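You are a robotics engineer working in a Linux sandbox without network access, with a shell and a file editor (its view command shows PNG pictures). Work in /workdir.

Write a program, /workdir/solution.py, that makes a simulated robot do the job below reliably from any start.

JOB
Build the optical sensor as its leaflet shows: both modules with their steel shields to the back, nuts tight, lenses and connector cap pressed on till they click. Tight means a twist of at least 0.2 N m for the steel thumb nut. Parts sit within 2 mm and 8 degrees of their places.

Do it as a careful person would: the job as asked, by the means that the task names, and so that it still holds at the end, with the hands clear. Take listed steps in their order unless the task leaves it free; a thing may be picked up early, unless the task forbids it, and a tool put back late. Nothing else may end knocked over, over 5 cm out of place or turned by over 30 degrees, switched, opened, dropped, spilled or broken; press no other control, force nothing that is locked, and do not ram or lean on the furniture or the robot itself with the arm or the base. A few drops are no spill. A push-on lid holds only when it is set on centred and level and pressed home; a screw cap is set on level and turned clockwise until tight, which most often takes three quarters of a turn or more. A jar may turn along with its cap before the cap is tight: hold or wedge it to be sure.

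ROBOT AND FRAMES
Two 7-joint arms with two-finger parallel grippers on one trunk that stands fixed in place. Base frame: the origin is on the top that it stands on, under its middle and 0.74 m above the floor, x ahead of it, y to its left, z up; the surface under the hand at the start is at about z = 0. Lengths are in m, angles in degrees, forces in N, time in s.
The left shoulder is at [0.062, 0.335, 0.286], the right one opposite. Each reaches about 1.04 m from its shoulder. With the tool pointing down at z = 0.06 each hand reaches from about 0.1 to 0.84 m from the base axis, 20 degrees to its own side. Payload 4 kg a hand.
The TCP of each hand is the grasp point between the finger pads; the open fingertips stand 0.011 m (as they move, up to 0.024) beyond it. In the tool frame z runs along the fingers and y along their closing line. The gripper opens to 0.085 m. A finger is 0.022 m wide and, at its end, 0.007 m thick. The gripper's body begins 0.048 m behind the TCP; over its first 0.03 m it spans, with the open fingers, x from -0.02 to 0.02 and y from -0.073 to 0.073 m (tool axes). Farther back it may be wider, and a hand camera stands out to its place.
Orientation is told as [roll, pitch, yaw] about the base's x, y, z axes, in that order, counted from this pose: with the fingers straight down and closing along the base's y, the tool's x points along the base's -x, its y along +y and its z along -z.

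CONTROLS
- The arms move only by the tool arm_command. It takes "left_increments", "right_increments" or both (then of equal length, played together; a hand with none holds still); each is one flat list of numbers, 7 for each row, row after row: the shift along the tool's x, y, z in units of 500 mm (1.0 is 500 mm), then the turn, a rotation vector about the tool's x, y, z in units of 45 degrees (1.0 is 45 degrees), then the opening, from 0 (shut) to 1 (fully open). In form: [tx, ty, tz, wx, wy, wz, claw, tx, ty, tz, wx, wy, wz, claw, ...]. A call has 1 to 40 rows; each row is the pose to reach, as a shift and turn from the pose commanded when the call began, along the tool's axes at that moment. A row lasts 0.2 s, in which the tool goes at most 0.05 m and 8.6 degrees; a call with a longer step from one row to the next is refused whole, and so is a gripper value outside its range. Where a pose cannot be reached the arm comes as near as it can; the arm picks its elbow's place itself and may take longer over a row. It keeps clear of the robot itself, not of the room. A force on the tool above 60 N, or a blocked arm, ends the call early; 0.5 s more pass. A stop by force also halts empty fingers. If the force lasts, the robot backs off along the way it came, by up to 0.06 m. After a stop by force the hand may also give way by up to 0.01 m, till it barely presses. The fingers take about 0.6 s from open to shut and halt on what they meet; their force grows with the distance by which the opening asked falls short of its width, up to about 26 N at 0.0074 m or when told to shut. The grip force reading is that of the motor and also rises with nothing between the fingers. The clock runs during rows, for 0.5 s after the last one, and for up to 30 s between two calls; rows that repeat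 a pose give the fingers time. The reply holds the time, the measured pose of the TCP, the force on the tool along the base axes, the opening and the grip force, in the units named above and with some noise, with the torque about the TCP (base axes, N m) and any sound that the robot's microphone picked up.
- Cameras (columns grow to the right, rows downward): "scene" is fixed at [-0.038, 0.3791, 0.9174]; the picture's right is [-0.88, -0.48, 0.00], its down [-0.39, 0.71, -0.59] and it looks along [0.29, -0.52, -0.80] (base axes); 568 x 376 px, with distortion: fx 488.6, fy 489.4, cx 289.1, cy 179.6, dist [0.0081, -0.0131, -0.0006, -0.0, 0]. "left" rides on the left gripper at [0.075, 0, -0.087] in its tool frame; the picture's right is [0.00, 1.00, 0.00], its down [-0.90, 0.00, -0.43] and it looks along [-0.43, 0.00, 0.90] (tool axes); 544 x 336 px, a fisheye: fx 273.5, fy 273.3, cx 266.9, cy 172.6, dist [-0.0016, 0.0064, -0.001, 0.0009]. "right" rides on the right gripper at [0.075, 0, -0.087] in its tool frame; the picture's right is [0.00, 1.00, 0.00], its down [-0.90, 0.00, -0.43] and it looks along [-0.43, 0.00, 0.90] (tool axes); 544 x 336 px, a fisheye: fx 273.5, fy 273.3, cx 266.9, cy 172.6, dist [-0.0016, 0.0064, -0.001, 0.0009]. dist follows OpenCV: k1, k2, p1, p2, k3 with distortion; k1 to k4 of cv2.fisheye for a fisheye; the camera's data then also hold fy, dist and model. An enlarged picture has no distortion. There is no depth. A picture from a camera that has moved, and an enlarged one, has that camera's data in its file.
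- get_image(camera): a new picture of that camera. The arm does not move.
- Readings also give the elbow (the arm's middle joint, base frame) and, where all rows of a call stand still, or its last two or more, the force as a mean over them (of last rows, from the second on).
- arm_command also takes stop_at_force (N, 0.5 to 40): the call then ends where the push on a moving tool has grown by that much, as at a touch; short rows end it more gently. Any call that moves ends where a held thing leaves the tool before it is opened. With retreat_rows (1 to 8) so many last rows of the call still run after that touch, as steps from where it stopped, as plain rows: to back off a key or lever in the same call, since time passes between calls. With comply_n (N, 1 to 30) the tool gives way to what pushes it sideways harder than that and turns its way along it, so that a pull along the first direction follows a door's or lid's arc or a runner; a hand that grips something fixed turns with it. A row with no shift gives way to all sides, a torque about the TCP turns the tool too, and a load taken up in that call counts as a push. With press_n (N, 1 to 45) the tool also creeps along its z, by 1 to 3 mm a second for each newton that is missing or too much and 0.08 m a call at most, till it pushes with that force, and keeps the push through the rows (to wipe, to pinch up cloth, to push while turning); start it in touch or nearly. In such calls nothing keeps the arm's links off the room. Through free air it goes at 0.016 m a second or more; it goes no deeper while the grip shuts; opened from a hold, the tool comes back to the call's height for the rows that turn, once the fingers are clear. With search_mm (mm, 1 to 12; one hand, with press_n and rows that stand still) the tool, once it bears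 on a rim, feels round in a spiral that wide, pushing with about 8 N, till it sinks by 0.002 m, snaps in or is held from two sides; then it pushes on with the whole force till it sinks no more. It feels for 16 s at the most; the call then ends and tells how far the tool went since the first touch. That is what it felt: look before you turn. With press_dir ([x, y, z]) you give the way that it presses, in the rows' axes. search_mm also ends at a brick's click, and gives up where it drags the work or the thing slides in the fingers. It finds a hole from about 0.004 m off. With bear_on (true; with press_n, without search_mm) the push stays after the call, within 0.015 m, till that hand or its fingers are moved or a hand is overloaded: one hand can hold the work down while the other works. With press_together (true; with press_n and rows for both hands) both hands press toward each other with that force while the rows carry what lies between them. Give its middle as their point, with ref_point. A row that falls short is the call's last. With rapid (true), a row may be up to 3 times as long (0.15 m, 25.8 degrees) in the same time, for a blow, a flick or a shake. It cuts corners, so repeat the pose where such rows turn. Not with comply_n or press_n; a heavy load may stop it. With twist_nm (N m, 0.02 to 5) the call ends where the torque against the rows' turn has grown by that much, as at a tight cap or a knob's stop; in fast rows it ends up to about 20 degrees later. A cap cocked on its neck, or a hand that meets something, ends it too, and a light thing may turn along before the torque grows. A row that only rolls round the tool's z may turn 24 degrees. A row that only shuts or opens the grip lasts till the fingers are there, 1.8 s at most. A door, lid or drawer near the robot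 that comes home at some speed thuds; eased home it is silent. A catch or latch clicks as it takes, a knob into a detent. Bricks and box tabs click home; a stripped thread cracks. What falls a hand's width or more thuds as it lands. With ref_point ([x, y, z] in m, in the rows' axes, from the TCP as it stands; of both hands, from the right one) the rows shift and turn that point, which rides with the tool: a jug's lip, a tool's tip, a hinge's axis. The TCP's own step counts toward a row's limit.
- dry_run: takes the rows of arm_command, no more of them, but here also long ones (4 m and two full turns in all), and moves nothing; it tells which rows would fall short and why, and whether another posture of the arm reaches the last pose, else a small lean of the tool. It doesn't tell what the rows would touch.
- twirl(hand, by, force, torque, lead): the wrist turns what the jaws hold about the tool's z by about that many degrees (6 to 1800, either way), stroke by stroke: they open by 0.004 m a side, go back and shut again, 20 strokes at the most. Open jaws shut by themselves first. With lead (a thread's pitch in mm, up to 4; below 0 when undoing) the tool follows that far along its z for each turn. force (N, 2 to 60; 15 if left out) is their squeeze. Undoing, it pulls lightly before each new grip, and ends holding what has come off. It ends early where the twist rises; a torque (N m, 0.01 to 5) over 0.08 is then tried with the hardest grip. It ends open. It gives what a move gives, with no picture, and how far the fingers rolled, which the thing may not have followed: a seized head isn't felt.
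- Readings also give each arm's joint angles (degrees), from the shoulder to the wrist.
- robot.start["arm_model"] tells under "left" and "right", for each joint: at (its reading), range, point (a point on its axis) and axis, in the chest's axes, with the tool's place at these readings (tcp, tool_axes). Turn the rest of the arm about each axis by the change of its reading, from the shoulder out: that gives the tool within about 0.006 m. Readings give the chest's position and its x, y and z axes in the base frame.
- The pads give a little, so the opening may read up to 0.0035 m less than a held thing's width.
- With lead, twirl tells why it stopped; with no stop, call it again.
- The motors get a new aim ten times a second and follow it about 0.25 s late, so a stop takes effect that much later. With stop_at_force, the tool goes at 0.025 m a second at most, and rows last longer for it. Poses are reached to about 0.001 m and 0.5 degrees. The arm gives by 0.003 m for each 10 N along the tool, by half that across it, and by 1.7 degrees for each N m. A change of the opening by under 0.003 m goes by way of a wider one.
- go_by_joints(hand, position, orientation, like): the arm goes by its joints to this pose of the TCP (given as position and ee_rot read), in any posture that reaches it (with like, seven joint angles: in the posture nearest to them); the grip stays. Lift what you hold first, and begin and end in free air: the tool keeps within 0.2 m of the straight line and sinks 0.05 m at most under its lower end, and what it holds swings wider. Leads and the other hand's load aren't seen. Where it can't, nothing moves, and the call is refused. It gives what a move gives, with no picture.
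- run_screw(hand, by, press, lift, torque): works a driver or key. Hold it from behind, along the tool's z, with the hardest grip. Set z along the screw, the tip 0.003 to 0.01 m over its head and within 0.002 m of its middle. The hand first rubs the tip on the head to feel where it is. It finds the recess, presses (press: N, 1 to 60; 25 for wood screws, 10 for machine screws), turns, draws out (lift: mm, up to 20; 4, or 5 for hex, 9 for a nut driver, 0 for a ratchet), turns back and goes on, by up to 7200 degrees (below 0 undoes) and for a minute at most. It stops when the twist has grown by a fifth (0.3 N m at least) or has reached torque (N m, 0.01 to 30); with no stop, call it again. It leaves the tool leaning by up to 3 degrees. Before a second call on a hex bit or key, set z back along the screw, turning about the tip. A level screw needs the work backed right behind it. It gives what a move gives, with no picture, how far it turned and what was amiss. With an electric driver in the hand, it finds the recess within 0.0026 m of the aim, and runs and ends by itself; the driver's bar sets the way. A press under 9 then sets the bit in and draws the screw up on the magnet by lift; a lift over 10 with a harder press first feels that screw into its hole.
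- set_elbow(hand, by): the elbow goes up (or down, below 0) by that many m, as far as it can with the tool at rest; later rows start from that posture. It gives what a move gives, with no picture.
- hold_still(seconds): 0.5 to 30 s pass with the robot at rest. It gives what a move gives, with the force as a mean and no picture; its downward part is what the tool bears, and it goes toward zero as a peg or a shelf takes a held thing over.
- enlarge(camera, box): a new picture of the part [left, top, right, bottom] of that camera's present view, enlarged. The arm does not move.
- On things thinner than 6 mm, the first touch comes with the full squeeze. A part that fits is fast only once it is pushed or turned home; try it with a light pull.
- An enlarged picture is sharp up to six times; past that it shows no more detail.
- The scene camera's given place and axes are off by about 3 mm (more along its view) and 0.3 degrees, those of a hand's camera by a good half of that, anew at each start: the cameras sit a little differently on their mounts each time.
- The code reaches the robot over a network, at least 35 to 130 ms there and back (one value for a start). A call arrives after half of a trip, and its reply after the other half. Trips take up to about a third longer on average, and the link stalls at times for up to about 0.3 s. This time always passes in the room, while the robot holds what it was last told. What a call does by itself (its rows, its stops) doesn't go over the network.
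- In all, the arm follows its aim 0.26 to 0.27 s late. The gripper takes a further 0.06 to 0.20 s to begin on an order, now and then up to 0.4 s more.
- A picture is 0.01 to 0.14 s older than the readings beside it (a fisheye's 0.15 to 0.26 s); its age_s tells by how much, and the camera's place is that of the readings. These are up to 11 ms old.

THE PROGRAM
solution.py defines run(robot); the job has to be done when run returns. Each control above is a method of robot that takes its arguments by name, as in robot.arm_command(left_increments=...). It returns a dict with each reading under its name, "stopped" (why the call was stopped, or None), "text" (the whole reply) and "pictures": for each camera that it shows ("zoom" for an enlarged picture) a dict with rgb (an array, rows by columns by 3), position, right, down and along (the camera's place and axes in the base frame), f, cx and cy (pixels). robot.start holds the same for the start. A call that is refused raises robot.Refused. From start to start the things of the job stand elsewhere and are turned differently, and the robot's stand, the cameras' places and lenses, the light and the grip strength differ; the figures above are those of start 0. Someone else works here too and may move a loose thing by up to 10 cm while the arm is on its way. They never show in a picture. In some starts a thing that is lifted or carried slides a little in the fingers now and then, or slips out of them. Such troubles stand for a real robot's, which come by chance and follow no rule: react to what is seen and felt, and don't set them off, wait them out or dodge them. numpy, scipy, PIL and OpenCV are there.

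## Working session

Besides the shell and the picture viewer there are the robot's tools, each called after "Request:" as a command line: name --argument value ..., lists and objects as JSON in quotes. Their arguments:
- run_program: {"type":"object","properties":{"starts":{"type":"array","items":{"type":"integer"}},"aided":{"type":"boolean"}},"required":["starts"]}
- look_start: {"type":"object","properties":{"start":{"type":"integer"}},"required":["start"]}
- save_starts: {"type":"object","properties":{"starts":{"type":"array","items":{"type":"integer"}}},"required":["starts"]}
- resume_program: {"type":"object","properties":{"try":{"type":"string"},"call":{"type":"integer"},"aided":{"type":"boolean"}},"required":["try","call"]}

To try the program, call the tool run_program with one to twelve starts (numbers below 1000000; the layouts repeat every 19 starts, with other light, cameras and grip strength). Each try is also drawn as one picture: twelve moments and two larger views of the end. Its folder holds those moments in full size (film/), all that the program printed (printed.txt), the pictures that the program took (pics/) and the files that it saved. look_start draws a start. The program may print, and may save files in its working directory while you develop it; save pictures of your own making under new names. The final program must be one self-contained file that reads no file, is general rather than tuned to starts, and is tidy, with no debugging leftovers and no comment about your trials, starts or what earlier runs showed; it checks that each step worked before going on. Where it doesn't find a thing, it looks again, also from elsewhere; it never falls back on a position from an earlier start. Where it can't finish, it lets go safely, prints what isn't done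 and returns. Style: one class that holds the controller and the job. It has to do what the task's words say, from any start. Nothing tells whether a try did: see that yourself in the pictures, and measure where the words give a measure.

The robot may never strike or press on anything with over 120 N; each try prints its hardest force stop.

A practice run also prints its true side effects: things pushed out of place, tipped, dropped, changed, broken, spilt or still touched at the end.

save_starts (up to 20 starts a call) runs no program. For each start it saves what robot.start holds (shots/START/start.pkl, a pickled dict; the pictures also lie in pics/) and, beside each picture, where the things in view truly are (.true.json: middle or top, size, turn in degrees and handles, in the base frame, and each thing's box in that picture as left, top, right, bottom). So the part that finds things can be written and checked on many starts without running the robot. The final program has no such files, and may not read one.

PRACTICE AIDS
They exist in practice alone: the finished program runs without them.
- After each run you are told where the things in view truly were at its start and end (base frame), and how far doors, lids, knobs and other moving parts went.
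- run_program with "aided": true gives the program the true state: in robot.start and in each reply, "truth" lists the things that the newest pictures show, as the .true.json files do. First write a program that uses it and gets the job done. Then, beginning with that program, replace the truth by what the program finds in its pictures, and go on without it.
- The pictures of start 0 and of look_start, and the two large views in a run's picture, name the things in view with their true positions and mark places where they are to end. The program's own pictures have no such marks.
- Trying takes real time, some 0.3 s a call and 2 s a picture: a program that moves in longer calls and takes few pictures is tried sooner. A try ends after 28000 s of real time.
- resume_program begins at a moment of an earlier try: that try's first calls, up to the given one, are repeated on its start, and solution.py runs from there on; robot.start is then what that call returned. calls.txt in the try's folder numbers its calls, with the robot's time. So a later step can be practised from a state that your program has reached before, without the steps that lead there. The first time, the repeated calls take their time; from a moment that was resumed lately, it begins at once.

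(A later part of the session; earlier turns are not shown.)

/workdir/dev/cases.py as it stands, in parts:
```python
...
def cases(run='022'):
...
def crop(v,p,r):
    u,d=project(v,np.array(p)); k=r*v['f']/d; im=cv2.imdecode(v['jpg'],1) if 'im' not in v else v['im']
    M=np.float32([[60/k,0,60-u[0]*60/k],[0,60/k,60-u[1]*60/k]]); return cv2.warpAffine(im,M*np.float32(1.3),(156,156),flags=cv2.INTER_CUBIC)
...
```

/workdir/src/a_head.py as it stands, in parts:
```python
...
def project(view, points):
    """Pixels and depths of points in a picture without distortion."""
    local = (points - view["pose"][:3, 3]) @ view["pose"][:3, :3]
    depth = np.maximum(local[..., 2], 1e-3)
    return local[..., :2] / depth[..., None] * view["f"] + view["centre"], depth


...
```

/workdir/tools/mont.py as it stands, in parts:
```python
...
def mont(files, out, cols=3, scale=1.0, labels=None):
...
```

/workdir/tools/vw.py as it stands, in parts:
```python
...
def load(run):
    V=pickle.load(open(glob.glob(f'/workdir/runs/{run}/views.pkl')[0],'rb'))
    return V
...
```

```bash
cd /workdir; cat dev/log.py; cat dev/x1.py; cat dev/cases.py; cat dev/l1.py; cat dev/lib.py; cat tools/mk.sh tools/ed.py tools/an.py tools/vs.py; cat dev/fake.py dev/t5.py; ls runs
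```

```text
import pickle, os, time, traceback
np.set_printoptions(precision=1, suppress=True, linewidth=200)
TN={'base':'sensor base','gasket':'orange gasket','board':'circuit board','red module':'red emitter module','yellow module':'yellow receiver module','baffle':'light baffle','hood':'sensor hood','first nut':'steel thumb nut','second nut':'steel thumb nut','red lens':'red lens barrel','yellow lens':'yellow lens barrel','cap':'connector cap'}
FITS=[]; RECHECK=True
_fit=fit
def fit(view, marks, guess, *a, **k):
    pose,score=_fit(view,marks,guess,*a,**k); FITS.append((view.get('n'),marks,pose,score,guess)); del FITS[:-400]; return pose,score
def d6(a,b):
    s=between(a,b); return np.r_[s[:3]*1000,np.degrees(s[3:])]
class Logged(SensorBuilder):
    def __init__(s,robot):
        s.f=open('log.txt','w'); s.views=[]; s.truth=[]; s.nc=0; s.depth=0; super().__init__(robot)
    def say(s,*a): print(f"{s.reading['t']:5.0f} #{s.nc}",*a,file=s.f,flush=True)
    def call(s,control,**k):
        s.nc+=1
        try: r=super().call(control,**k)
        except Exception as e: s.say('REFUSED',control,e); raise
        if control=='enlarge': s.pic=r['pictures']['zoom']; s.truth=r.get('truth') or []
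        h=s.hand
        if control in('arm_command','twirl','go_by_joints'):
            ex={a:b for a,b in k.items() if a in('stop_at_force','torque','twist_nm','by')}
            s.say('   .',control[:3],h[0],ex or '',np.array(r[h+'_position'])*1000,'F',r[h+'_contact_force'],'w%.1f'%(r[h+'_gripper_width']*1000),'g%.0f'%r[h+'_finger_force'],r.get('heard') or '',(r['stopped'] or '')[:110],*( [r.get('fingers rolled')] if control=='twirl' else []))
        return r
    def look(s,*a,**k):
        v=super().look(*a,**k); v['n']=len(s.views)
        s.views.append(dict(jpg=cv2.imencode('.jpg',s.pic['rgb'],[1,95])[1],t=s.reading['t'],truth=s.truth,tool=s.tool(),grip=s.grip,held=s.held,fits=[],tag='',**{q:v[q] for q in('pose','f','centre','balls','least','slack')})); return v
    def tr(s,name,pose):
        out=[]
        for t in s.truth:
            if t['name']==TN[name]:
                P=flat(*t['centre'][:2],t['foot_top_z'][0],t['yaw'])@shift(-0.0195*(name=='base')); P=turned_like(PARTS[name],P,pose); out.append((apart(PARTS[name],P,pose),f"T{d6(P,pose)[[0,1,2,5]]} tilt {t.get('tilt')}"))
        return min(out)[1] if out else ''
    def keep(s,tag,n=1,best=False):
        v=s.views[-1]; F=[f for f in FITS if f[0]==len(s.views)-1]; F=[max(F,key=lambda f:f[3])] if best and F else F[-n:]
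        v['tag']=tag; v['fits']=[f[1:] for f in F]; return F
    def spot(s,name,*a,**k):
        try: return super().spot(name,*a,**k)
        finally:
            for F in s.keep('spot '+name,best=True): s.say(f'spot {name} v{F[0]} s={F[3]:.2f} moved',d6(F[4],F[2])[[0,1,5]],s.tr(name,F[2]))
    def measure_grip(s,*a,**k):
        r=super().measure_grip(*a,**k); F=s.keep('grip '+s.held,best=True)[0]; T=np.linalg.inv(s.tool())
        D=T@F[2]@np.linalg.inv(T@F[4]); s.say(f'grip {s.held} v{F[0]} s={F[3]:.2f}',(T@F[2]-T@F[4])[:3,3]*1000,d6(np.eye(4),D)[3:],s.tr(s.held,F[2])); return r
    def measure_seat(s,name):
        r=super().measure_seat(name); F=s.keep('seat '+name)[0]; s.say(f'seat {name} v{F[0]} s={F[3]:.2f} moved',d6(s.seat(name),r)[[0,1,5]],s.tr('base',F[2])); return r
    def inspect(s,name,*a):
        try: return super().inspect(name,*a)
        finally:
            A,B=s.keep('inspect '+name,2); s.say(f'inspect {name} v{A[0]} s={A[3]:.2f}/{B[3]:.2f} base',d6(A[4],A[2])[[0,1,5]],'own',d6(B[4],B[2])[[0,1,5]],s.tr('base',A[2]),s.tr(name,B[4]))
    def calibrate(s):
        super().calibrate(); s.say('calib',s.hand,np.round(d6(np.eye(4),s.mounts[s.hand]),2).tolist(),s.tr('base',s.places['base']))
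    def survey(s,w):
        n=len(s.views); s.say('survey',w if len(w)<5 else 'all')
        try: super().survey(w)
        finally: s.say('surveyed',f'v{n}..{len(s.views)-1}','lost',s.lost,[(t['name'],t['centre'],t['tilt']) for t in {q['name']+str(q['centre'][0])[:4]:q for v in s.views[n:] for q in v['truth']}.values() if t['tilt']>8])
    def pick(s,name,hand,hold,width):
        s.say('PICK',name,hand,'tilt %.0f'%np.degrees(np.arccos(min(1,-hold[2,2]))),'w',width,'from',s.places[name][:3,3]*1000); return super().pick(name,hand,hold,width)
    def put_down(s,spot): s.say('PUT',s.held,spot[:3,3]*1000); return super().put_down(spot)
    def lower(s,name,target,*a):
        r=super().lower(name,target,*a); s.say(f'lowered {name}: off',d6(target,s.tool())); return r
    def mount(s,name):
        super().mount(name)
        if name=='second nut' and RECHECK:
            for hand in (s.hand,'left' if s.hand=='right' else 'right'):
                W=s.settings(hand,'first nut')
                if W and hand in s.mounts:
                    s.use(hand); _,hold,w,end=W[0]; s.set_opening(0.037); s.travel(end); s.spot('base'); t=s.measure_seat('first nut')@hold
                    s.move(hover(t@np.linalg.inv(hold))@hold); s.move(shift(z=0.001)@t,0.004,stop_at_force=4)
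                    r=s.call('twirl',hand=hand,by=200,force=15,torque=0.23,lead=1.0); s.say('NOTE recheck',r.get('fingers rolled'),r['stopped']); s.aim,s.opening=s.tool(),s.width(); s.rise(); s.move(shift(z=0.03)@s.aim); break
    def attempt(s,step,*a):
        def f(*a):
            try: step(*a)
            except Exception as e: s.say('SETBACK',repr(e)); pickle.dump({k:getattr(s,k) for k in ('hand','aim','opening','mounts','room','leaflet','rest','places','lost','built','held','grip')}|{'reading':{k:v for k,v in s.reading.items() if k!='pictures'}},open(f'state{s.nc}.pkl','wb')); raise
        return super().attempt(f,*a)
def run(robot):
    b=Logged(robot); t0=time.process_time()
    try: b.build()
    finally: pickle.dump(b.views,open('views.pkl','wb')); b.say('cpu',time.process_time()-t0)

class Exp(Logged):
    def tighten(s,name): s.release()
    def mount(s,name): SensorBuilder.mount(s,name)
    def around(s,name,point):
        s.held=None; s.set_opening(FULL_OPENING); s.move(shift(z=0.16-s.aim[2,3])@s.aim)
        T=s.robot.get_image(camera=s.hand).get('truth') or []
        T=[t for t in T if t['name']==TN[name]]
        if T:
            t=min(T,key=lambda t:np.linalg.norm(np.array(t['centre'][:2])-point[:2])); s.say('NOTE fell',name,t,'from',point*1000); point=np.r_[np.array(t['centre'][:2])+s.rng.normal(0,0.012,2),0]
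        else: s.say('NOTE unseen',name)
        s.places[name]=shift(point[0],point[1],0)
        solids=s.obstacles(s.hand); stands=[]
        for yaw in range(0,360,15):
            a=arm_angles(s.hand,flat(point[0],point[1],0.13,yaw)@DOWN@shift(0.015))
            if a is not None and gaps(arm_balls(s.hand,a,s.carried()),solids).min()>0.009: stands.append(a)
        R=np.abs(PARTS[name].bounds).max()/MM+55; first=len(s.views)
        for roll in (-135,-45,45,135) if stands else ():
            s.travel(min(stands,key=lambda a:abs(a[6]-roll))); s.call('hold_still',seconds=0.5)
            s.look(disc(point[0]/MM,point[1]/MM,R,0,40)); s.views[-1]['tag']='fell '+name
        s.cases.append(dict(name=name,views=list(range(first,len(s.views))),point=point,built=list(s.built),places=dict(s.places),cal=s.hand in s.mounts))
    def let_fall(s,name,way):
        rows=[]; 
        for k in range(4): rows+=[*(way*(k+1)/4/0.5),0,0,0,0 if k<1 else (s.width()+0.004)/FULL_OPENING]
        p=s.aim[:3,3]; s.held=None; s.opening=s.width()+0.004
        s.call('arm_command',**{s.hand+'_increments':rows}); s.aim=s.tool(); s.around(name,p)
    def on_stack(s,name):
        plan=s.plan(name)
        if plan is None:
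            settings={h:s.settings(h,name) for h in SIDE}
            s.ferry(name,s.ferry_plan(name,s.free_spots(name,s.places[name][:2,3]),lambda spot:s.best_plan(name,spot,settings))); plan=s.plan(name)
        hand,s.places[name],hold,width=plan
        if hand not in s.mounts: s.use(hand); s.calibrate()
        s.pick(name,hand,hold,width); s.bring_over(name)
        if s.rng.random()<0.5: s.let_fall(name,np.array([0,0,0.006]))
        else:
            a=s.rng.uniform(0,6.28); d=np.array([np.cos(a),np.sin(a),0]); s.move(s.aim@shift(*-d*s.rng.uniform(0.03,0.05))); s.let_fall(name,d*0.05)
    def on_table(s,name):
        way=s.ferry_plan(name,s.free_spots(name,np.array([0.3,0.0])),lambda _:True)
        if way is None: return
        s.pick(name,*way[:3]); s.travel(arm_angles(s.hand,hover(way[3])@np.linalg.inv(s.grip)))
        for t in s.rng.permutation([(45,0),(-35,0),(0,45),(0,-45),(30,30),(40,-30)]):
            P=shift(z=0.025)@s.aim@turn('y',t[0])@turn('x',t[1]); a=arm_angles(s.hand,P)
            if a is not None and gaps(arm_balls(s.hand,a,hand_balls(0.04)),s.obstacles(s.hand,name)).min()>0.01 and abs(a[6]-s.angles(s.hand)[6])<90: s.move(P); break
        s.let_fall(name,np.zeros(3))
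    def build(s):
        s.rng=np.random.default_rng(int(s.reading['left_position'][0]*1e4)+int(s.reading['left_joint angles'][6]*10)+5000); s.cases=[]
        import re; k=re.findall(r'start(\d+)',os.getcwd()); N=list(PARTS)
        stage=[1,1,2,3,4,5,6,6,7,9,10,11][int(k[-1])%12] if k else int(s.rng.integers(1,12)); s.say('NOTE stage',stage,os.getcwd())
        s.stand(*OVERLOOKS[0]); s.attempt(s.survey,N)
        try:
            for name in N[1:stage]:
                if not s.attempt(s.mount,name): stage=N.index(name); break
            else: s.attempt(s.on_stack,N[stage])
            for name in N[stage+1:]:
                if name not in s.lost: s.attempt(s.on_table,name)
            s.park(); s.call('hold_still',seconds=0.5); n=len(s.views); s.overlook(CLOSE_LOOKS,0)
            for v in s.views[n:]: v['tag']='end'
        finally: pickle.dump(s.cases,open('cases.pkl','wb'))
TRIES=2
def run(robot):
    b=Exp(robot)
    try: b.build()
    finally: pickle.dump(b.views,open('views.pkl','wb'))
exec(open('/workdir/tools/vw.py').read().split("if __name__")[0])
def cases(run='022'):
    out=[]
    for d in sorted(glob.glob(f'/workdir/runs/{run}_*'),key=lambda d:int(d.split('start')[1])):
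        V=load(d.split('/')[-1]); s=int(d.split('start')[1])
        for c in pickle.load(open(d+'/cases.pkl','rb')):
            if not c['views']: continue
            c['V']=[V[i] for i in c['views']]; c['s']=s
            T=[t for v in c['V'] for t in v['truth'] if t['name']==TN[c['name']]]
            if not T: continue
            c['t']=min(T,key=lambda t:np.linalg.norm(np.array(t['centre'][:2])-c['point'][:2])); out.append(c)
    return out
def crop(v,p,r):
    u,d=project(v,np.array(p)); k=r*v['f']/d; im=cv2.imdecode(v['jpg'],1) if 'im' not in v else v['im']
    M=np.float32([[60/k,0,60-u[0]*60/k],[0,60/k,60-u[1]*60/k]]); return cv2.warpAffine(im,M*np.float32(1.3),(156,156),flags=cv2.INTER_CUBIC)
if __name__=='__main__':
    C=cases()
    for i,c in enumerate(C): print(i,c['s'],c['name'][:10].replace(' ','_'),c['t']['tilt'],int(c['t']['foot_top_z'][0]*1000),end=' | ')
    print(len(C)); 
    sel=[i for i,c in enumerate(C) if c['t']['tilt']>8 and any(w in c['name'] for w in sys.argv[1].split(','))][:16]
    ims=[];lab=[]
    for i in sel:
        for v in (C[i]['V']*2)[:4]: ims.append(crop(v,C[i]['t']['centre'],0.022)); lab.append(f"{i} {C[i]['name'][-6:]} {C[i]['t']['tilt']}")
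    mont(ims,'/workdir/out/a.png',8,1.0,lab)
__name__='x'
exec(open('/workdir/dev/cases.py').read())
C=cases(); sel=eval(sys.argv[1]); ims=[];lab=[]
for i in sel:
    c=C[i]; name=c['name']; part=PARTS[name]; V=[dict(full(v),least=0.6,slack=0.001) for v in c['V']]; t0=time.time()
    pl={n:p for n,p in c['places'].items() if n not in(name,'base')}
    known=[(m,c['places']['base']) for m in stack_marks(c['built'])]
    for t in {str(t['centre']):t for v in V for t in v['truth']}.values():
        n=[k for k in PARTS if TN[k]==t['name']]
        if n and t['centre']!=c['t']['centre'] and (n[0] not in c['built'] or 'nut' in n[0]): known.append(((box(-15,15,-15,15,-10,10) if n[0] not in LARGE_PARTS else PARTS[n[0]].all_round[0][0]-PARTS[n[0]].bounds.mean(0),PARTS[n[0]].all_round[0][1],1),flat(*t['centre'],t['yaw'])))
    R=rough_poses(V,part,c['point'],known); t1=time.time()
    seat=c['places']['base']@part.seat
    starts=R[:30]+([shift(z=z)@seat for z in (0,0.005)] if np.linalg.norm(seat[:2,3]-c['point'][:2])<0.06 else [])
    P,s=locate(V,part,starts); e=(apply(P,part.bounds.mean(0))-c['t']['centre'])*1000; r=(apply(R[0],part.bounds.mean(0))-c['t']['centre'])*1000
    dt=abs(tilt_of(P)-c['t']['tilt']); dt=min(dt,abs(180-tilt_of(P)-c['t']['tilt'])) if part.reversible else dt
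    bad=np.linalg.norm(e)>(3 if c['cal'] else 5) or dt>8
    print(i,name,'' if c['cal'] else 'uncal',c['t']['tilt'],'-> %.0f s=%.2f'%(tilt_of(P),s),np.round(e,1),'rough %.0f'%np.linalg.norm(r),'%.0f+%.0fs'%(t1-t0,time.time()-t1),'BAD'*int(bad),flush=True)
    if bad or len(sel)<9:
        for v in (V*2)[:4]: v['im']=draw(v,part.all_round,P,v['rgb'].copy()); ims.append(crop(v,c['t']['centre'],np.abs(part.bounds).max()+0.012)); lab.append(f"{i} {name[-6:]}")
    for v in c['V']: v.pop('maps'); v.pop('rgb')
if ims: mont(ims,'/workdir/out/a.png',8,1.0,lab)
import pickle,sys,time,json,glob,os
sys.path.insert(0,'/workdir/tools'); from mont import mont; from lay import things
for f in ('a_head','b_parts','c_arm','d_job'): exec(open(f'/workdir/src/{f}.py').read())
np.set_printoptions(precision=2,suppress=True,linewidth=200)
TN={'base':'sensor base','gasket':'orange gasket','board':'circuit board','red module':'red emitter module','yellow module':'yellow receiver module','baffle':'light baffle','hood':'sensor hood','first nut':'steel thumb nut','second nut':'steel thumb nut','red lens':'red lens barrel','yellow lens':'yellow lens barrel','cap':'connector cap','leaflet':'sensor leaflet'}
def tposes(T,name):
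    out=[]
    for t in T:
        if t['name']==TN[name]:
            P=flat(*t['centre'][:2],t['foot_top_z'][0],t['yaw'])
            out.append(P@shift(-0.0195) if name=='base' else P@shift(0,-0.1) if name=='leaflet' else P)
    return out
def mkview(p,balls=np.zeros((0,4)),least=0.7):
    u,_,vt=np.linalg.svd(np.c_[p['right'],p['down'],p['along']]); T=shift(*p['position']); T[:3,:3]=u@vt
    return dict(pose=T,f=p['f'],centre=np.array([p['cx'],p['cy']]),maps=colour_maps(p['rgb']),rgb=p['rgb'],balls=balls,least=least,slack=0.0015)
def draw(v,marks,pose,im=None,k=1.0,col=(0,255,255)):
    if im is None: im=cv2.resize(v['rgb'],None,fx=k,fy=k,interpolation=cv2.INTER_CUBIC)
    for c,_,_,*cov in marks:
        X=outline(v,apply(pose,c),120)[0]
        for u,s in zip(np.round((project(v,X)[0]+.5)*k-.5).astype(int),in_sight(v,X)&~covered(apply(np.linalg.inv(pose),v['pose'][:3,3]),apply(np.linalg.inv(pose),X),cov)):
            if 0<=u[0]<im.shape[1] and 0<=u[1]<im.shape[0]: im[u[1],u[0]]=col if s else (255,0,255)
    return im
cd /workdir; cat src/a_head.py src/b_parts.py src/c_arm.py src/d_job.py > out/final.py
if [ "$1" = final ]; then cp out/final.py solution.py; else cat out/final.py dev/log.py $1 > solution.py; fi
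python3 -m pyflakes out/final.py 2>/dev/null; python3 -c "import ast;ast.parse(open('/workdir/solution.py').read())"; date
def sub(p,old,new,count=1):
    p='/workdir/'+p; s=open(p).read(); assert s.count(old)==count,(s.count(old),old); open(p,'w').write(s.replace(old,new))
def between(p,a,b,new):
    p='/workdir/'+p; s=open(p).read(); assert s.count(a)==1,(a,s.count(a)); i=s.index(a); j=s.index(b,i+len(a)); open(p,'w').write(s[:i]+new+s[j:])
import sys,glob,re
import numpy as np
def arr(s): return [np.array([float(x) for x in m.split()]) for m in re.findall(r'\[([-\d\. ]+)\]',s)]
skip=sys.argv[2].split(',') if len(sys.argv)>2 else []
for d in sorted(glob.glob(f'/workdir/runs/{sys.argv[1]}*'),key=lambda d:(d.split('_')[0],int(d.split('start')[1].split('_')[0]))):
    print('==',d.split('/')[-1]); 
    for l in open(d+'/log.txt'):
        l=l.rstrip(); w=l.split(); k=w[2] if len(w)>2 else ""; show=False
        if k=='.':
            show='left the tool' in l or 'blocked' in l or 'thud' in l or 'crack' in l or 'pop' in l
            l=re.sub(r'F \[.*?\] ','',l).replace('; the commanded pose is now the measured one','')
        sc=re.search(r's=([\d.]+)',l); sc=float(sc.group(1)) if sc else 1
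        if k in('SETBACK','REFUSED','NOTE'): show=True; l=l.replace('RuntimeError','')
        if k=='spot': show=sc<0.66 
        if k=='inspect': show=sc<0.6 or float(re.search(r'/([\d.]+)',l).group(1))<0.7
        if k=='grip': a=arr(l); show=sc<0.7 or abs(a[0][0])>1.3 or abs(a[0][2])>1.8 or abs(a[1]).max()>2.5
        if k=='lowered': a=arr(l)[0]; show=a[2]<(-7.5 if 'nut' in l else -1.7)
        if k=='surveyed': show='[(' in l
        if show and k not in skip: print(re.sub(r' +',' ',l)[:170])
exec(open('/workdir/tools/vw.py').read().split("if __name__")[0])
# usage: vs.py RUN "start:view,start:view" cols scale [crop]
ims=[];lab=[];C={}
for it in sys.argv[2].split(','):
    s,i=it.split(':'); V=C.setdefault(s,None) or load(f'{sys.argv[1]}_start{s}'); C[s]=V; v=full(V[int(i)]); im=v['rgb'].copy()
    for (m,p,sc,g),c in zip(v['fits'],((0,255,255),(255,255,255))): draw(v,m,p,im,col=c)
    ims.append(im); lab.append(f"{it} {v['tag']} "+' '.join('%.2f'%f[2] for f in v['fits']))
mont(ims,'/workdir/out/a.png',int(sys.argv[3]),float(sys.argv[4]),lab)
exec(open('/workdir/dev/lib.py').read())
WALL={0:-.75,1:-.7,10:-.6,14:-.6,15:-.45,17:-.65,2:-.74,5:-.75,6:-.45,9:-.55,16:-.45}
class Fake:
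    class Refused(Exception): pass
    def __init__(s,k):
        s.start=pickle.load(open(f'/workdir/shots/{k}/start.pkl','rb')); s.r=dict(s.start); s.t=0; s.n=0
    def put(s,h,a):
        T=arm_frames(h,a)[3]; s.r={**s.r,h+'_position':T[:3,3],h+'_joint angles':a*JOINT_SIGNS[h],h+'_ee_rot':Rotation.from_matrix((T@DOWN)[:3,:3]).as_euler('xyz',True),'stopped':None,'heard':'snap'}; return s.r
    def go_by_joints(s,hand,like,**k):
        s.t+=0.7+np.abs(np.subtract(like,s.r[hand+'_joint angles'])).max()/20; s.n+=1; return s.put(hand,np.array(like)*JOINT_SIGNS[hand])
    def arm_command(s,**k):
        h='left' if 'left_increments' in k else 'right'; rows=np.reshape(k[h+'_increments'],(-1,7)); r=rows[-1]; s.t+=0.6+0.2*len(rows)
        a0=np.array(s.r[h+'_joint angles'])*JOINT_SIGNS[h]
        a=arm_angles(h,arm_frames(h,a0)[3]@twist(np.r_[r[:3]*.5,np.radians(r[3:6]*45)]))
        if a is None: print('   unreachable row',a0); a=a0
        s.put(h,a); s.r[h+'_gripper_width']=max(r[6]*0.085,s.w); return s.r
    def hold_still(s,seconds): s.t+=seconds; return s.r
    def twirl(s,**k): s.t+=180; return {**s.r,'stopped':'twist'}
class B(SensorBuilder):
    def survey(s,wanted):
        T=things(s.k); 
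        for n in PARTS: s.note(n,tposes(T,n)[n=='second nut'])
        P=tposes(T,'leaflet')[0]; s.leaflet=[solid(P@FACE,LEAFLET.bounds,0.012)]
        w=WALL.get(s.k,min(-0.45,min(p[1,3] for p in s.places.values())-0.15))
        s.room+=[solid(P,box(-2000,2000,190,500,0,2000)),solid(shift(y=w),box(-2000,2000,-500,0,0,2000),0.02)]
    def spot(s,n,m=0): return 0
    def look_at(s,*a): pass
    def measure_grip(s): pass
    def inspect(s,n): s.built.append(n)
    def is_home(s,n,t): return True
    def pick(s,n,h,hold,w):
        s.robot.w=w; tilt=np.degrees(np.arccos(min(1,-hold[2,2]))); s.log.append(h[0].upper()+(f'~{tilt:.0f}' if tilt>1 else '')); super().pick(n,h,hold,w)
    def release(s): super().release(); s.robot.w=0
    def ferry(s,n,way): s.log.append(f'[{n}'); super().ferry(n,way); s.log.append(f'{way[3][0,3]:.2f},{way[3][1,3]:.2f}]')
    def route(s,a,b):
        r=super().route(a,b); s.via+=len(r)-1; return r
fit_mount=lambda v,m,p:(shift(),p,1)
for k in map(int,sys.argv[1:]) if sys.argv[1:] else range(19):
    r=Fake(k); r.w=0; b=B(r); b.k=k; b.log=[]; b.via=0; t0=time.time(); _p=print
    print=lambda *a:None if 'is built' in str(a) else _p('  ',*a)
    b.build(); print=_p; print(k,'cpu %.0f sim %.0f swings %d via %d'%(time.time()-t0,r.t,r.n,b.via),' '.join(b.log),flush=True)
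exec(open('/workdir/dev/lib.py').read())
class R: pass
for d in sorted(glob.glob('/workdir/runs/018_*')):
    k=int(d.split('start')[1]); T=things(k%19); L=pickle.load(open(d+'/s1.pkl','rb'))
    r=R(); r.start=pickle.load(open(f'/workdir/shots/{k}/start.pkl','rb')); b=SensorBuilder(r); t0=time.time()
    V={t:[mkview(l['pic'],moved(arm_frames(l['hand'],parked(l['hand']))[3],hand_balls(0)[:-1]),0.6) for l in L if l['tag']==t] for t in ('wide','tile','wall')}
    b.look=lambda *a:V['wall'][0]; b.find_room(V['wide']+V['tile']); known={}
    b.recognise(V['wide']+V['tile'],LARGE_PARTS,known); b.recognise(V['tile'],[n for n in PARTS if n not in LARGE_PARTS],known)
    Lf=np.linalg.inv(b.leaflet[0][0])@np.linalg.inv(FACE); e=np.linalg.inv(tposes(T,'leaflet')[0])@Lf
    print(k,'%.0fs'%(time.time()-t0),'wall %.2f'%wall_foot(V['wall'][0]),'leaf',e[:2,3]*1000,round(yaw_of(e),1),[(int(min(apart(PARTS[n],known[n],q) for q in tposes(T,n))*1000) if n in known else n) for n in PARTS])
002_start7
003_start7
004_start7
005_start17
006_start9
007_start9
008_start9
009_start16
009_start5
009_start9
010_start11
011_start11
012_start11
013_start11
014_start2
015_start13
016_start13
017_start1
017_start15
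017_start17
017_start6
018_start0
018_start1
018_start10
018_start14
018_start15
018_start17
018_start2
018_start5
018_start6
018_start9
019_start0
019_start4
020_start0
020_start1
020_start10
020_start11
020_start2
020_start3
020_start4
020_start5
020_start6
020_start7
020_start8
020_start9
021_start19
021_start20
021_start21
021_start22
021_start25
021_start26
021_start28
021_start31
021_start32
021_start34
021_start35
021_start37
022_start0
022_start10
022_start11
022_start2
022_start3
022_start4
022_start5
022_start7
022_start8
022_start9
```

```bash
cd /workdir; for d in runs/019_* runs/020_* runs/021_*; do grep -H -A14 "has left the fingers" $d/log.txt | grep -E "has left|surveyed" | sed -e 's/runs\///; s/\/log.txt//; s/RuntimeError//; s/SETBACK//' | cut -c1-170; done; ls runs/021_start22 runs/021_start22/film | head -40
```

```text
019_start0:  338 #237  ('the yellow module has left the fingers')
020_start0:  308 #206  ('the yellow module has left the fingers')
020_start0-  309 #207 surveyed v59..58 lost {'yellow module'} []
020_start0-  314 #228 surveyed v59..76 lost set() []
020_start3:  938 #466  ('the second nut has left the fingers')
020_start9:  118 #89  ('the gasket has left the fingers')
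020_start9-  126 #112 surveyed v46..63 lost set() []
021_start19:  667 #317  ('the second nut has left the fingers')
021_start19-  677 #341 surveyed v85..102 lost {'baffle', 'yellow module', 'first nut', 'board', 'red module', 'hood', 'gasket'} []
021_start19: 1057 #478  ('the cap has left the fingers')
021_start19- 1065 #500 surveyed v129..146 lost {'baffle', 'yellow module', 'red lens', 'first nut', 'board', 'red module', 'hood', 'yellow lens', 'gasket', 'second nut'} 
021_start21:  282 #166  ('the yellow module has left the fingers')
021_start21-  288 #187 surveyed v50..67 lost {'gasket', 'red module', 'board'} []
021_start22:  171 #92  ('the gasket has left the fingers')
021_start25:  104 #71  ('the gasket has left the fingers')
021_start26:  115 #65  ('the gasket has left the fingers')
021_start26-  123 #88 surveyed v30..47 lost set() [('orange gasket', [0.242, 0.099, 0.009], 166)]
021_start32:  369 #244  ('the hood has left the fingers')
021_start32-  376 #266 surveyed v69..86 lost {'gasket', 'board', 'baffle', 'yellow module', 'red module'} []
runs/021_start22:
calls.txt
film
film.png
log.txt
pics
printed.txt
solution.py
state165.pkl
state236.pkl
state307.pkl
state378.pkl
state449.pkl
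state92.pkl
views.pkl

runs/021_start22/film:
00_0s.png
01_23s.png
02_53s.png
03_117s.png
04_151s.png
05_180s.png
06_237s.png
07_336s.png
08_438s.png
09_545s.png
10_616s.png
11_694s.png
```

```bash
cd /workdir; python3 dev/cases.py nut; cat tools/vw.py; grep -h "NOTE fell" runs/022_*/log.txt | head -3 | cut -c1-500
```

```text
0 0 gasket 0 8 | 1 0 board 0 0 | 2 0 red_module 180 0 | 3 0 yellow_mod 90 0 | 4 0 baffle 90 0 | 5 0 hood 0 0 | 6 0 first_nut 90 -4 | 7 0 second_nut 0 0 | 8 0 red_lens 0 0 | 9 0 yellow_len 180 0 | 10 0 cap 180 0 | 11 2 board 0 0 | 12 2 red_module 90 0 | 13 2 yellow_mod 90 0 | 14 2 first_nut 90 -4 | 15 2 second_nut 90 -5 | 16 2 red_lens 180 0 | 17 2 yellow_len 180 0 | 18 2 cap 180 0 | 19 3 red_module 0 20 | 20 3 yellow_mod 180 0 | 21 3 baffle 51 0 | 22 3 hood 0 0 | 23 3 first_nut 0 0 | 24 3 second_nut 90 -4 | 25 3 red_lens 0 0 | 26 3 yellow_len 180 0 | 27 3 cap 180 0 | 28 4 yellow_mod 0 24 | 29 4 baffle 180 0 | 30 4 hood 0 0 | 31 4 first_nut 0 0 | 32 4 second_nut 90 -4 | 33 4 red_lens 90 -5 | 34 4 yellow_len 180 0 | 35 4 cap 180 0 | 36 5 baffle 0 20 | 37 5 hood 0 0 | 38 5 first_nut 0 0 | 39 5 second_nut 0 0 | 40 5 red_lens 90 -2 | 41 5 yellow_len 90 -3 | 42 5 cap 180 0 | 43 7 hood 0 13 | 44 7 first_nut 180 0 | 45 7 second_nut 90 0 | 46 7 red_lens 180 0 | 47 7 yellow_len 0 0 | 48 7 cap 90 -4 | 49 8 first_nut 0 43 | 50 8 second_nut 90 -5 | 51 8 red_lens 0 0 | 52 8 yellow_len 180 0 | 53 8 cap 147 -3 | 54 9 red_lens 180 0 | 55 9 yellow_len 90 -4 | 56 9 cap 0 0 | 57 10 red_lens 0 0 | 58 10 yellow_len 0 0 | 59 10 cap 90 -3 | 60 11 red_lens 0 0 | 61 11 yellow_len 180 0 | 62 11 cap 180 0 | 63
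exec(open('/workdir/dev/lib.py').read())
def load(run):
    V=pickle.load(open(glob.glob(f'/workdir/runs/{run}/views.pkl')[0],'rb'))
    return V
def full(v):
    v.setdefault('slack',0.0008)
    v['rgb']=cv2.imdecode(v['jpg'],1); v['maps']=colour_maps(v['rgb']); return v
if __name__=='__main__':
    V=load(sys.argv[1]); sel=sys.argv[2]
    idx=eval(sel) if sel[0] in '[r' else [i for i,v in enumerate(V) if any(w in v['tag'] for w in sel.split(','))]
    ims=[]
    for i in idx:
        v=full(V[i]); im=v['rgb'].copy()
        for (m,p,s,g),c in zip(v['fits'],((0,255,255),(255,255,255))): draw(v,m,p,im,col=c)
        ims.append(im)
    mont(ims,'/workdir/out/a.png',int(sys.argv[3]),float(sys.argv[4]),[f"{i} {V[i]['tag']} "+' '.join('%.2f'%f[2] for f in V[i]['fits']) for i in idx])
   97 #70 NOTE fell gasket {'name': 'orange gasket', 'centre': [0.386, -0.16, 0.011], 'size': [0.128, 0.056, 0.005], 'yaw': -137.0, 'tilt': 0, 'foot_top_z': [0.008, 0.013]} from [ 385.3 -160.1   90.4]
  155 #99 NOTE fell board {'name': 'circuit board', 'centre': [0.201, -0.017, 0.006], 'size': [0.072, 0.04, 0.012], 'yaw': 90.0, 'tilt': 0, 'foot_top_z': [0.0, 0.012]} from [200.   20.4 119.7]
  220 #128 NOTE fell red module {'name': 'red emitter module', 'centre': [0.4, -0.076, 0.005], 'size': [0.015, 0.026, 0.009], 'yaw': 0.0, 'tilt': 180, 'foot_top_z': [0.0, 0.009]} from [400.   -0.1 123. ]
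```

```bash
cd /workdir; python3 - <<'E'
exec(open('/workdir/tools/vw.py').read().split("if __name__")[0])
ims=[];lab=[]
for s in (22,25,26):
    V=load(f'021_start{s}')
    n=0
    for i,v in enumerate(V):
        T=[t for t in v['truth'] if t['name']=='orange gasket']
        if T and v['t']>{22:172,25:105,26:116}[s] and n<2:
            u,d=project(v,np.array(T[0]['centre'])); im=cv2.imdecode(v['jpg'],1)
            if 60<u[0]<im.shape[1]-60 and 60<u[1]<im.shape[0]-60 and 0.13*v['f']/d>90:
                k=0.1*v['f']/d; M=np.float32([[150/k,0,150-u[0]*150/k],[0,150/k,150-u[1]*150/k]]); ims.append(cv2.warpAffine(im,M,(300,300))); lab.append(f'{s}:{i}'); n+=1
                if n==1: print(s,T[0],[t for t in v['truth'] if t['name']=='sensor base'])
mont(ims,'/workdir/out/a.png',6,1.0,lab)
E
```

```text
22 {'name': 'orange gasket', 'centre': [0.386, -0.065, 0.025], 'size': [0.128, 0.056, 0.005], 'yaw': -79.0, 'tilt': 56, 'foot_top_z': [0.0, 0.049]} [{'name': 'sensor base', 'centre': [0.41, -0.082, 0.028], 'size': [0.167, 0.056, 0.056], 'yaw': -79.0, 'tilt': 0, 'foot_top_z': [0.0, 0.056]}]
25 {'name': 'orange gasket', 'centre': [0.306, 0.185, 0.011], 'size': [0.128, 0.056, 0.005], 'yaw': -77.0, 'tilt': 0, 'foot_top_z': [0.008, 0.013]} [{'name': 'sensor base', 'centre': [0.311, 0.166, 0.028], 'size': [0.167, 0.056, 0.056], 'yaw': -77.0, 'tilt': 0, 'foot_top_z': [0.0, 0.056]}]
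26 {'name': 'orange gasket', 'centre': [0.242, 0.099, 0.009], 'size': [0.128, 0.056, 0.005], 'yaw': -33.0, 'tilt': 166, 'foot_top_z': [0.0, 0.018]} [{'name': 'sensor base', 'centre': [0.234, 0.059, 0.028], 'size': [0.167, 0.056, 0.056], 'yaw': -32.0, 'tilt': 0, 'foot_top_z': [0.0, 0.056]}]
```

View /workdir/out/a.png

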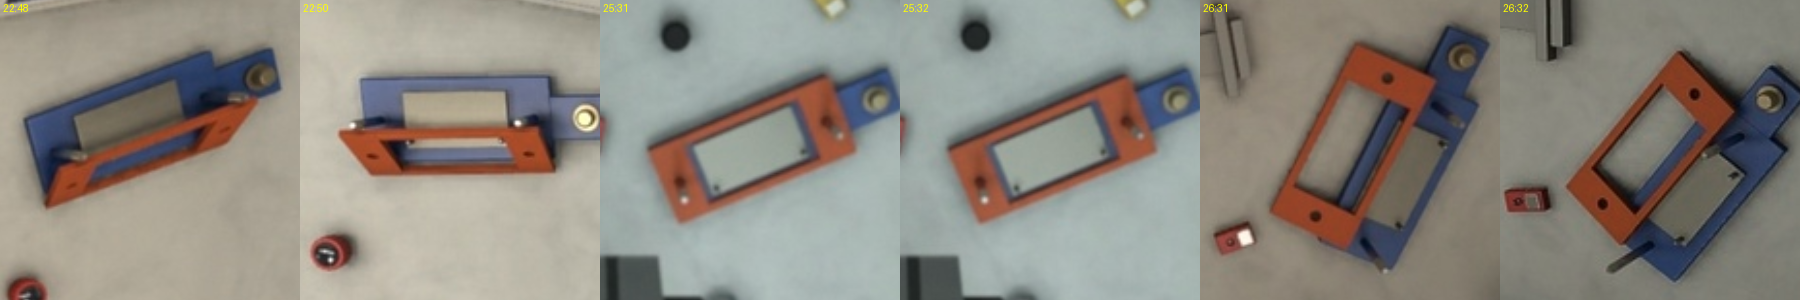

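```bash
cd /workdir; cat > dev/l2.py <<'E'
__name__='x'
exec(open('/workdir/dev/cases.py').read())
C=cases(); ims=[];lab=[]
for i in eval(sys.argv[1]):
    c=C[i]
    for v in (c['V']*2)[:4]: ims.append(crop(v,c['t']['centre'],0.024)); lab.append(f"{i} {c['name'][-6:]} {c['t']['tilt']}")
mont(ims,'/workdir/out/a.png',8,1.0,lab)
E
python3 dev/l2.py "[6,7,14,23,24,31,39,44,45,49,50,56,10,35]"
```

```text
(no output)
```

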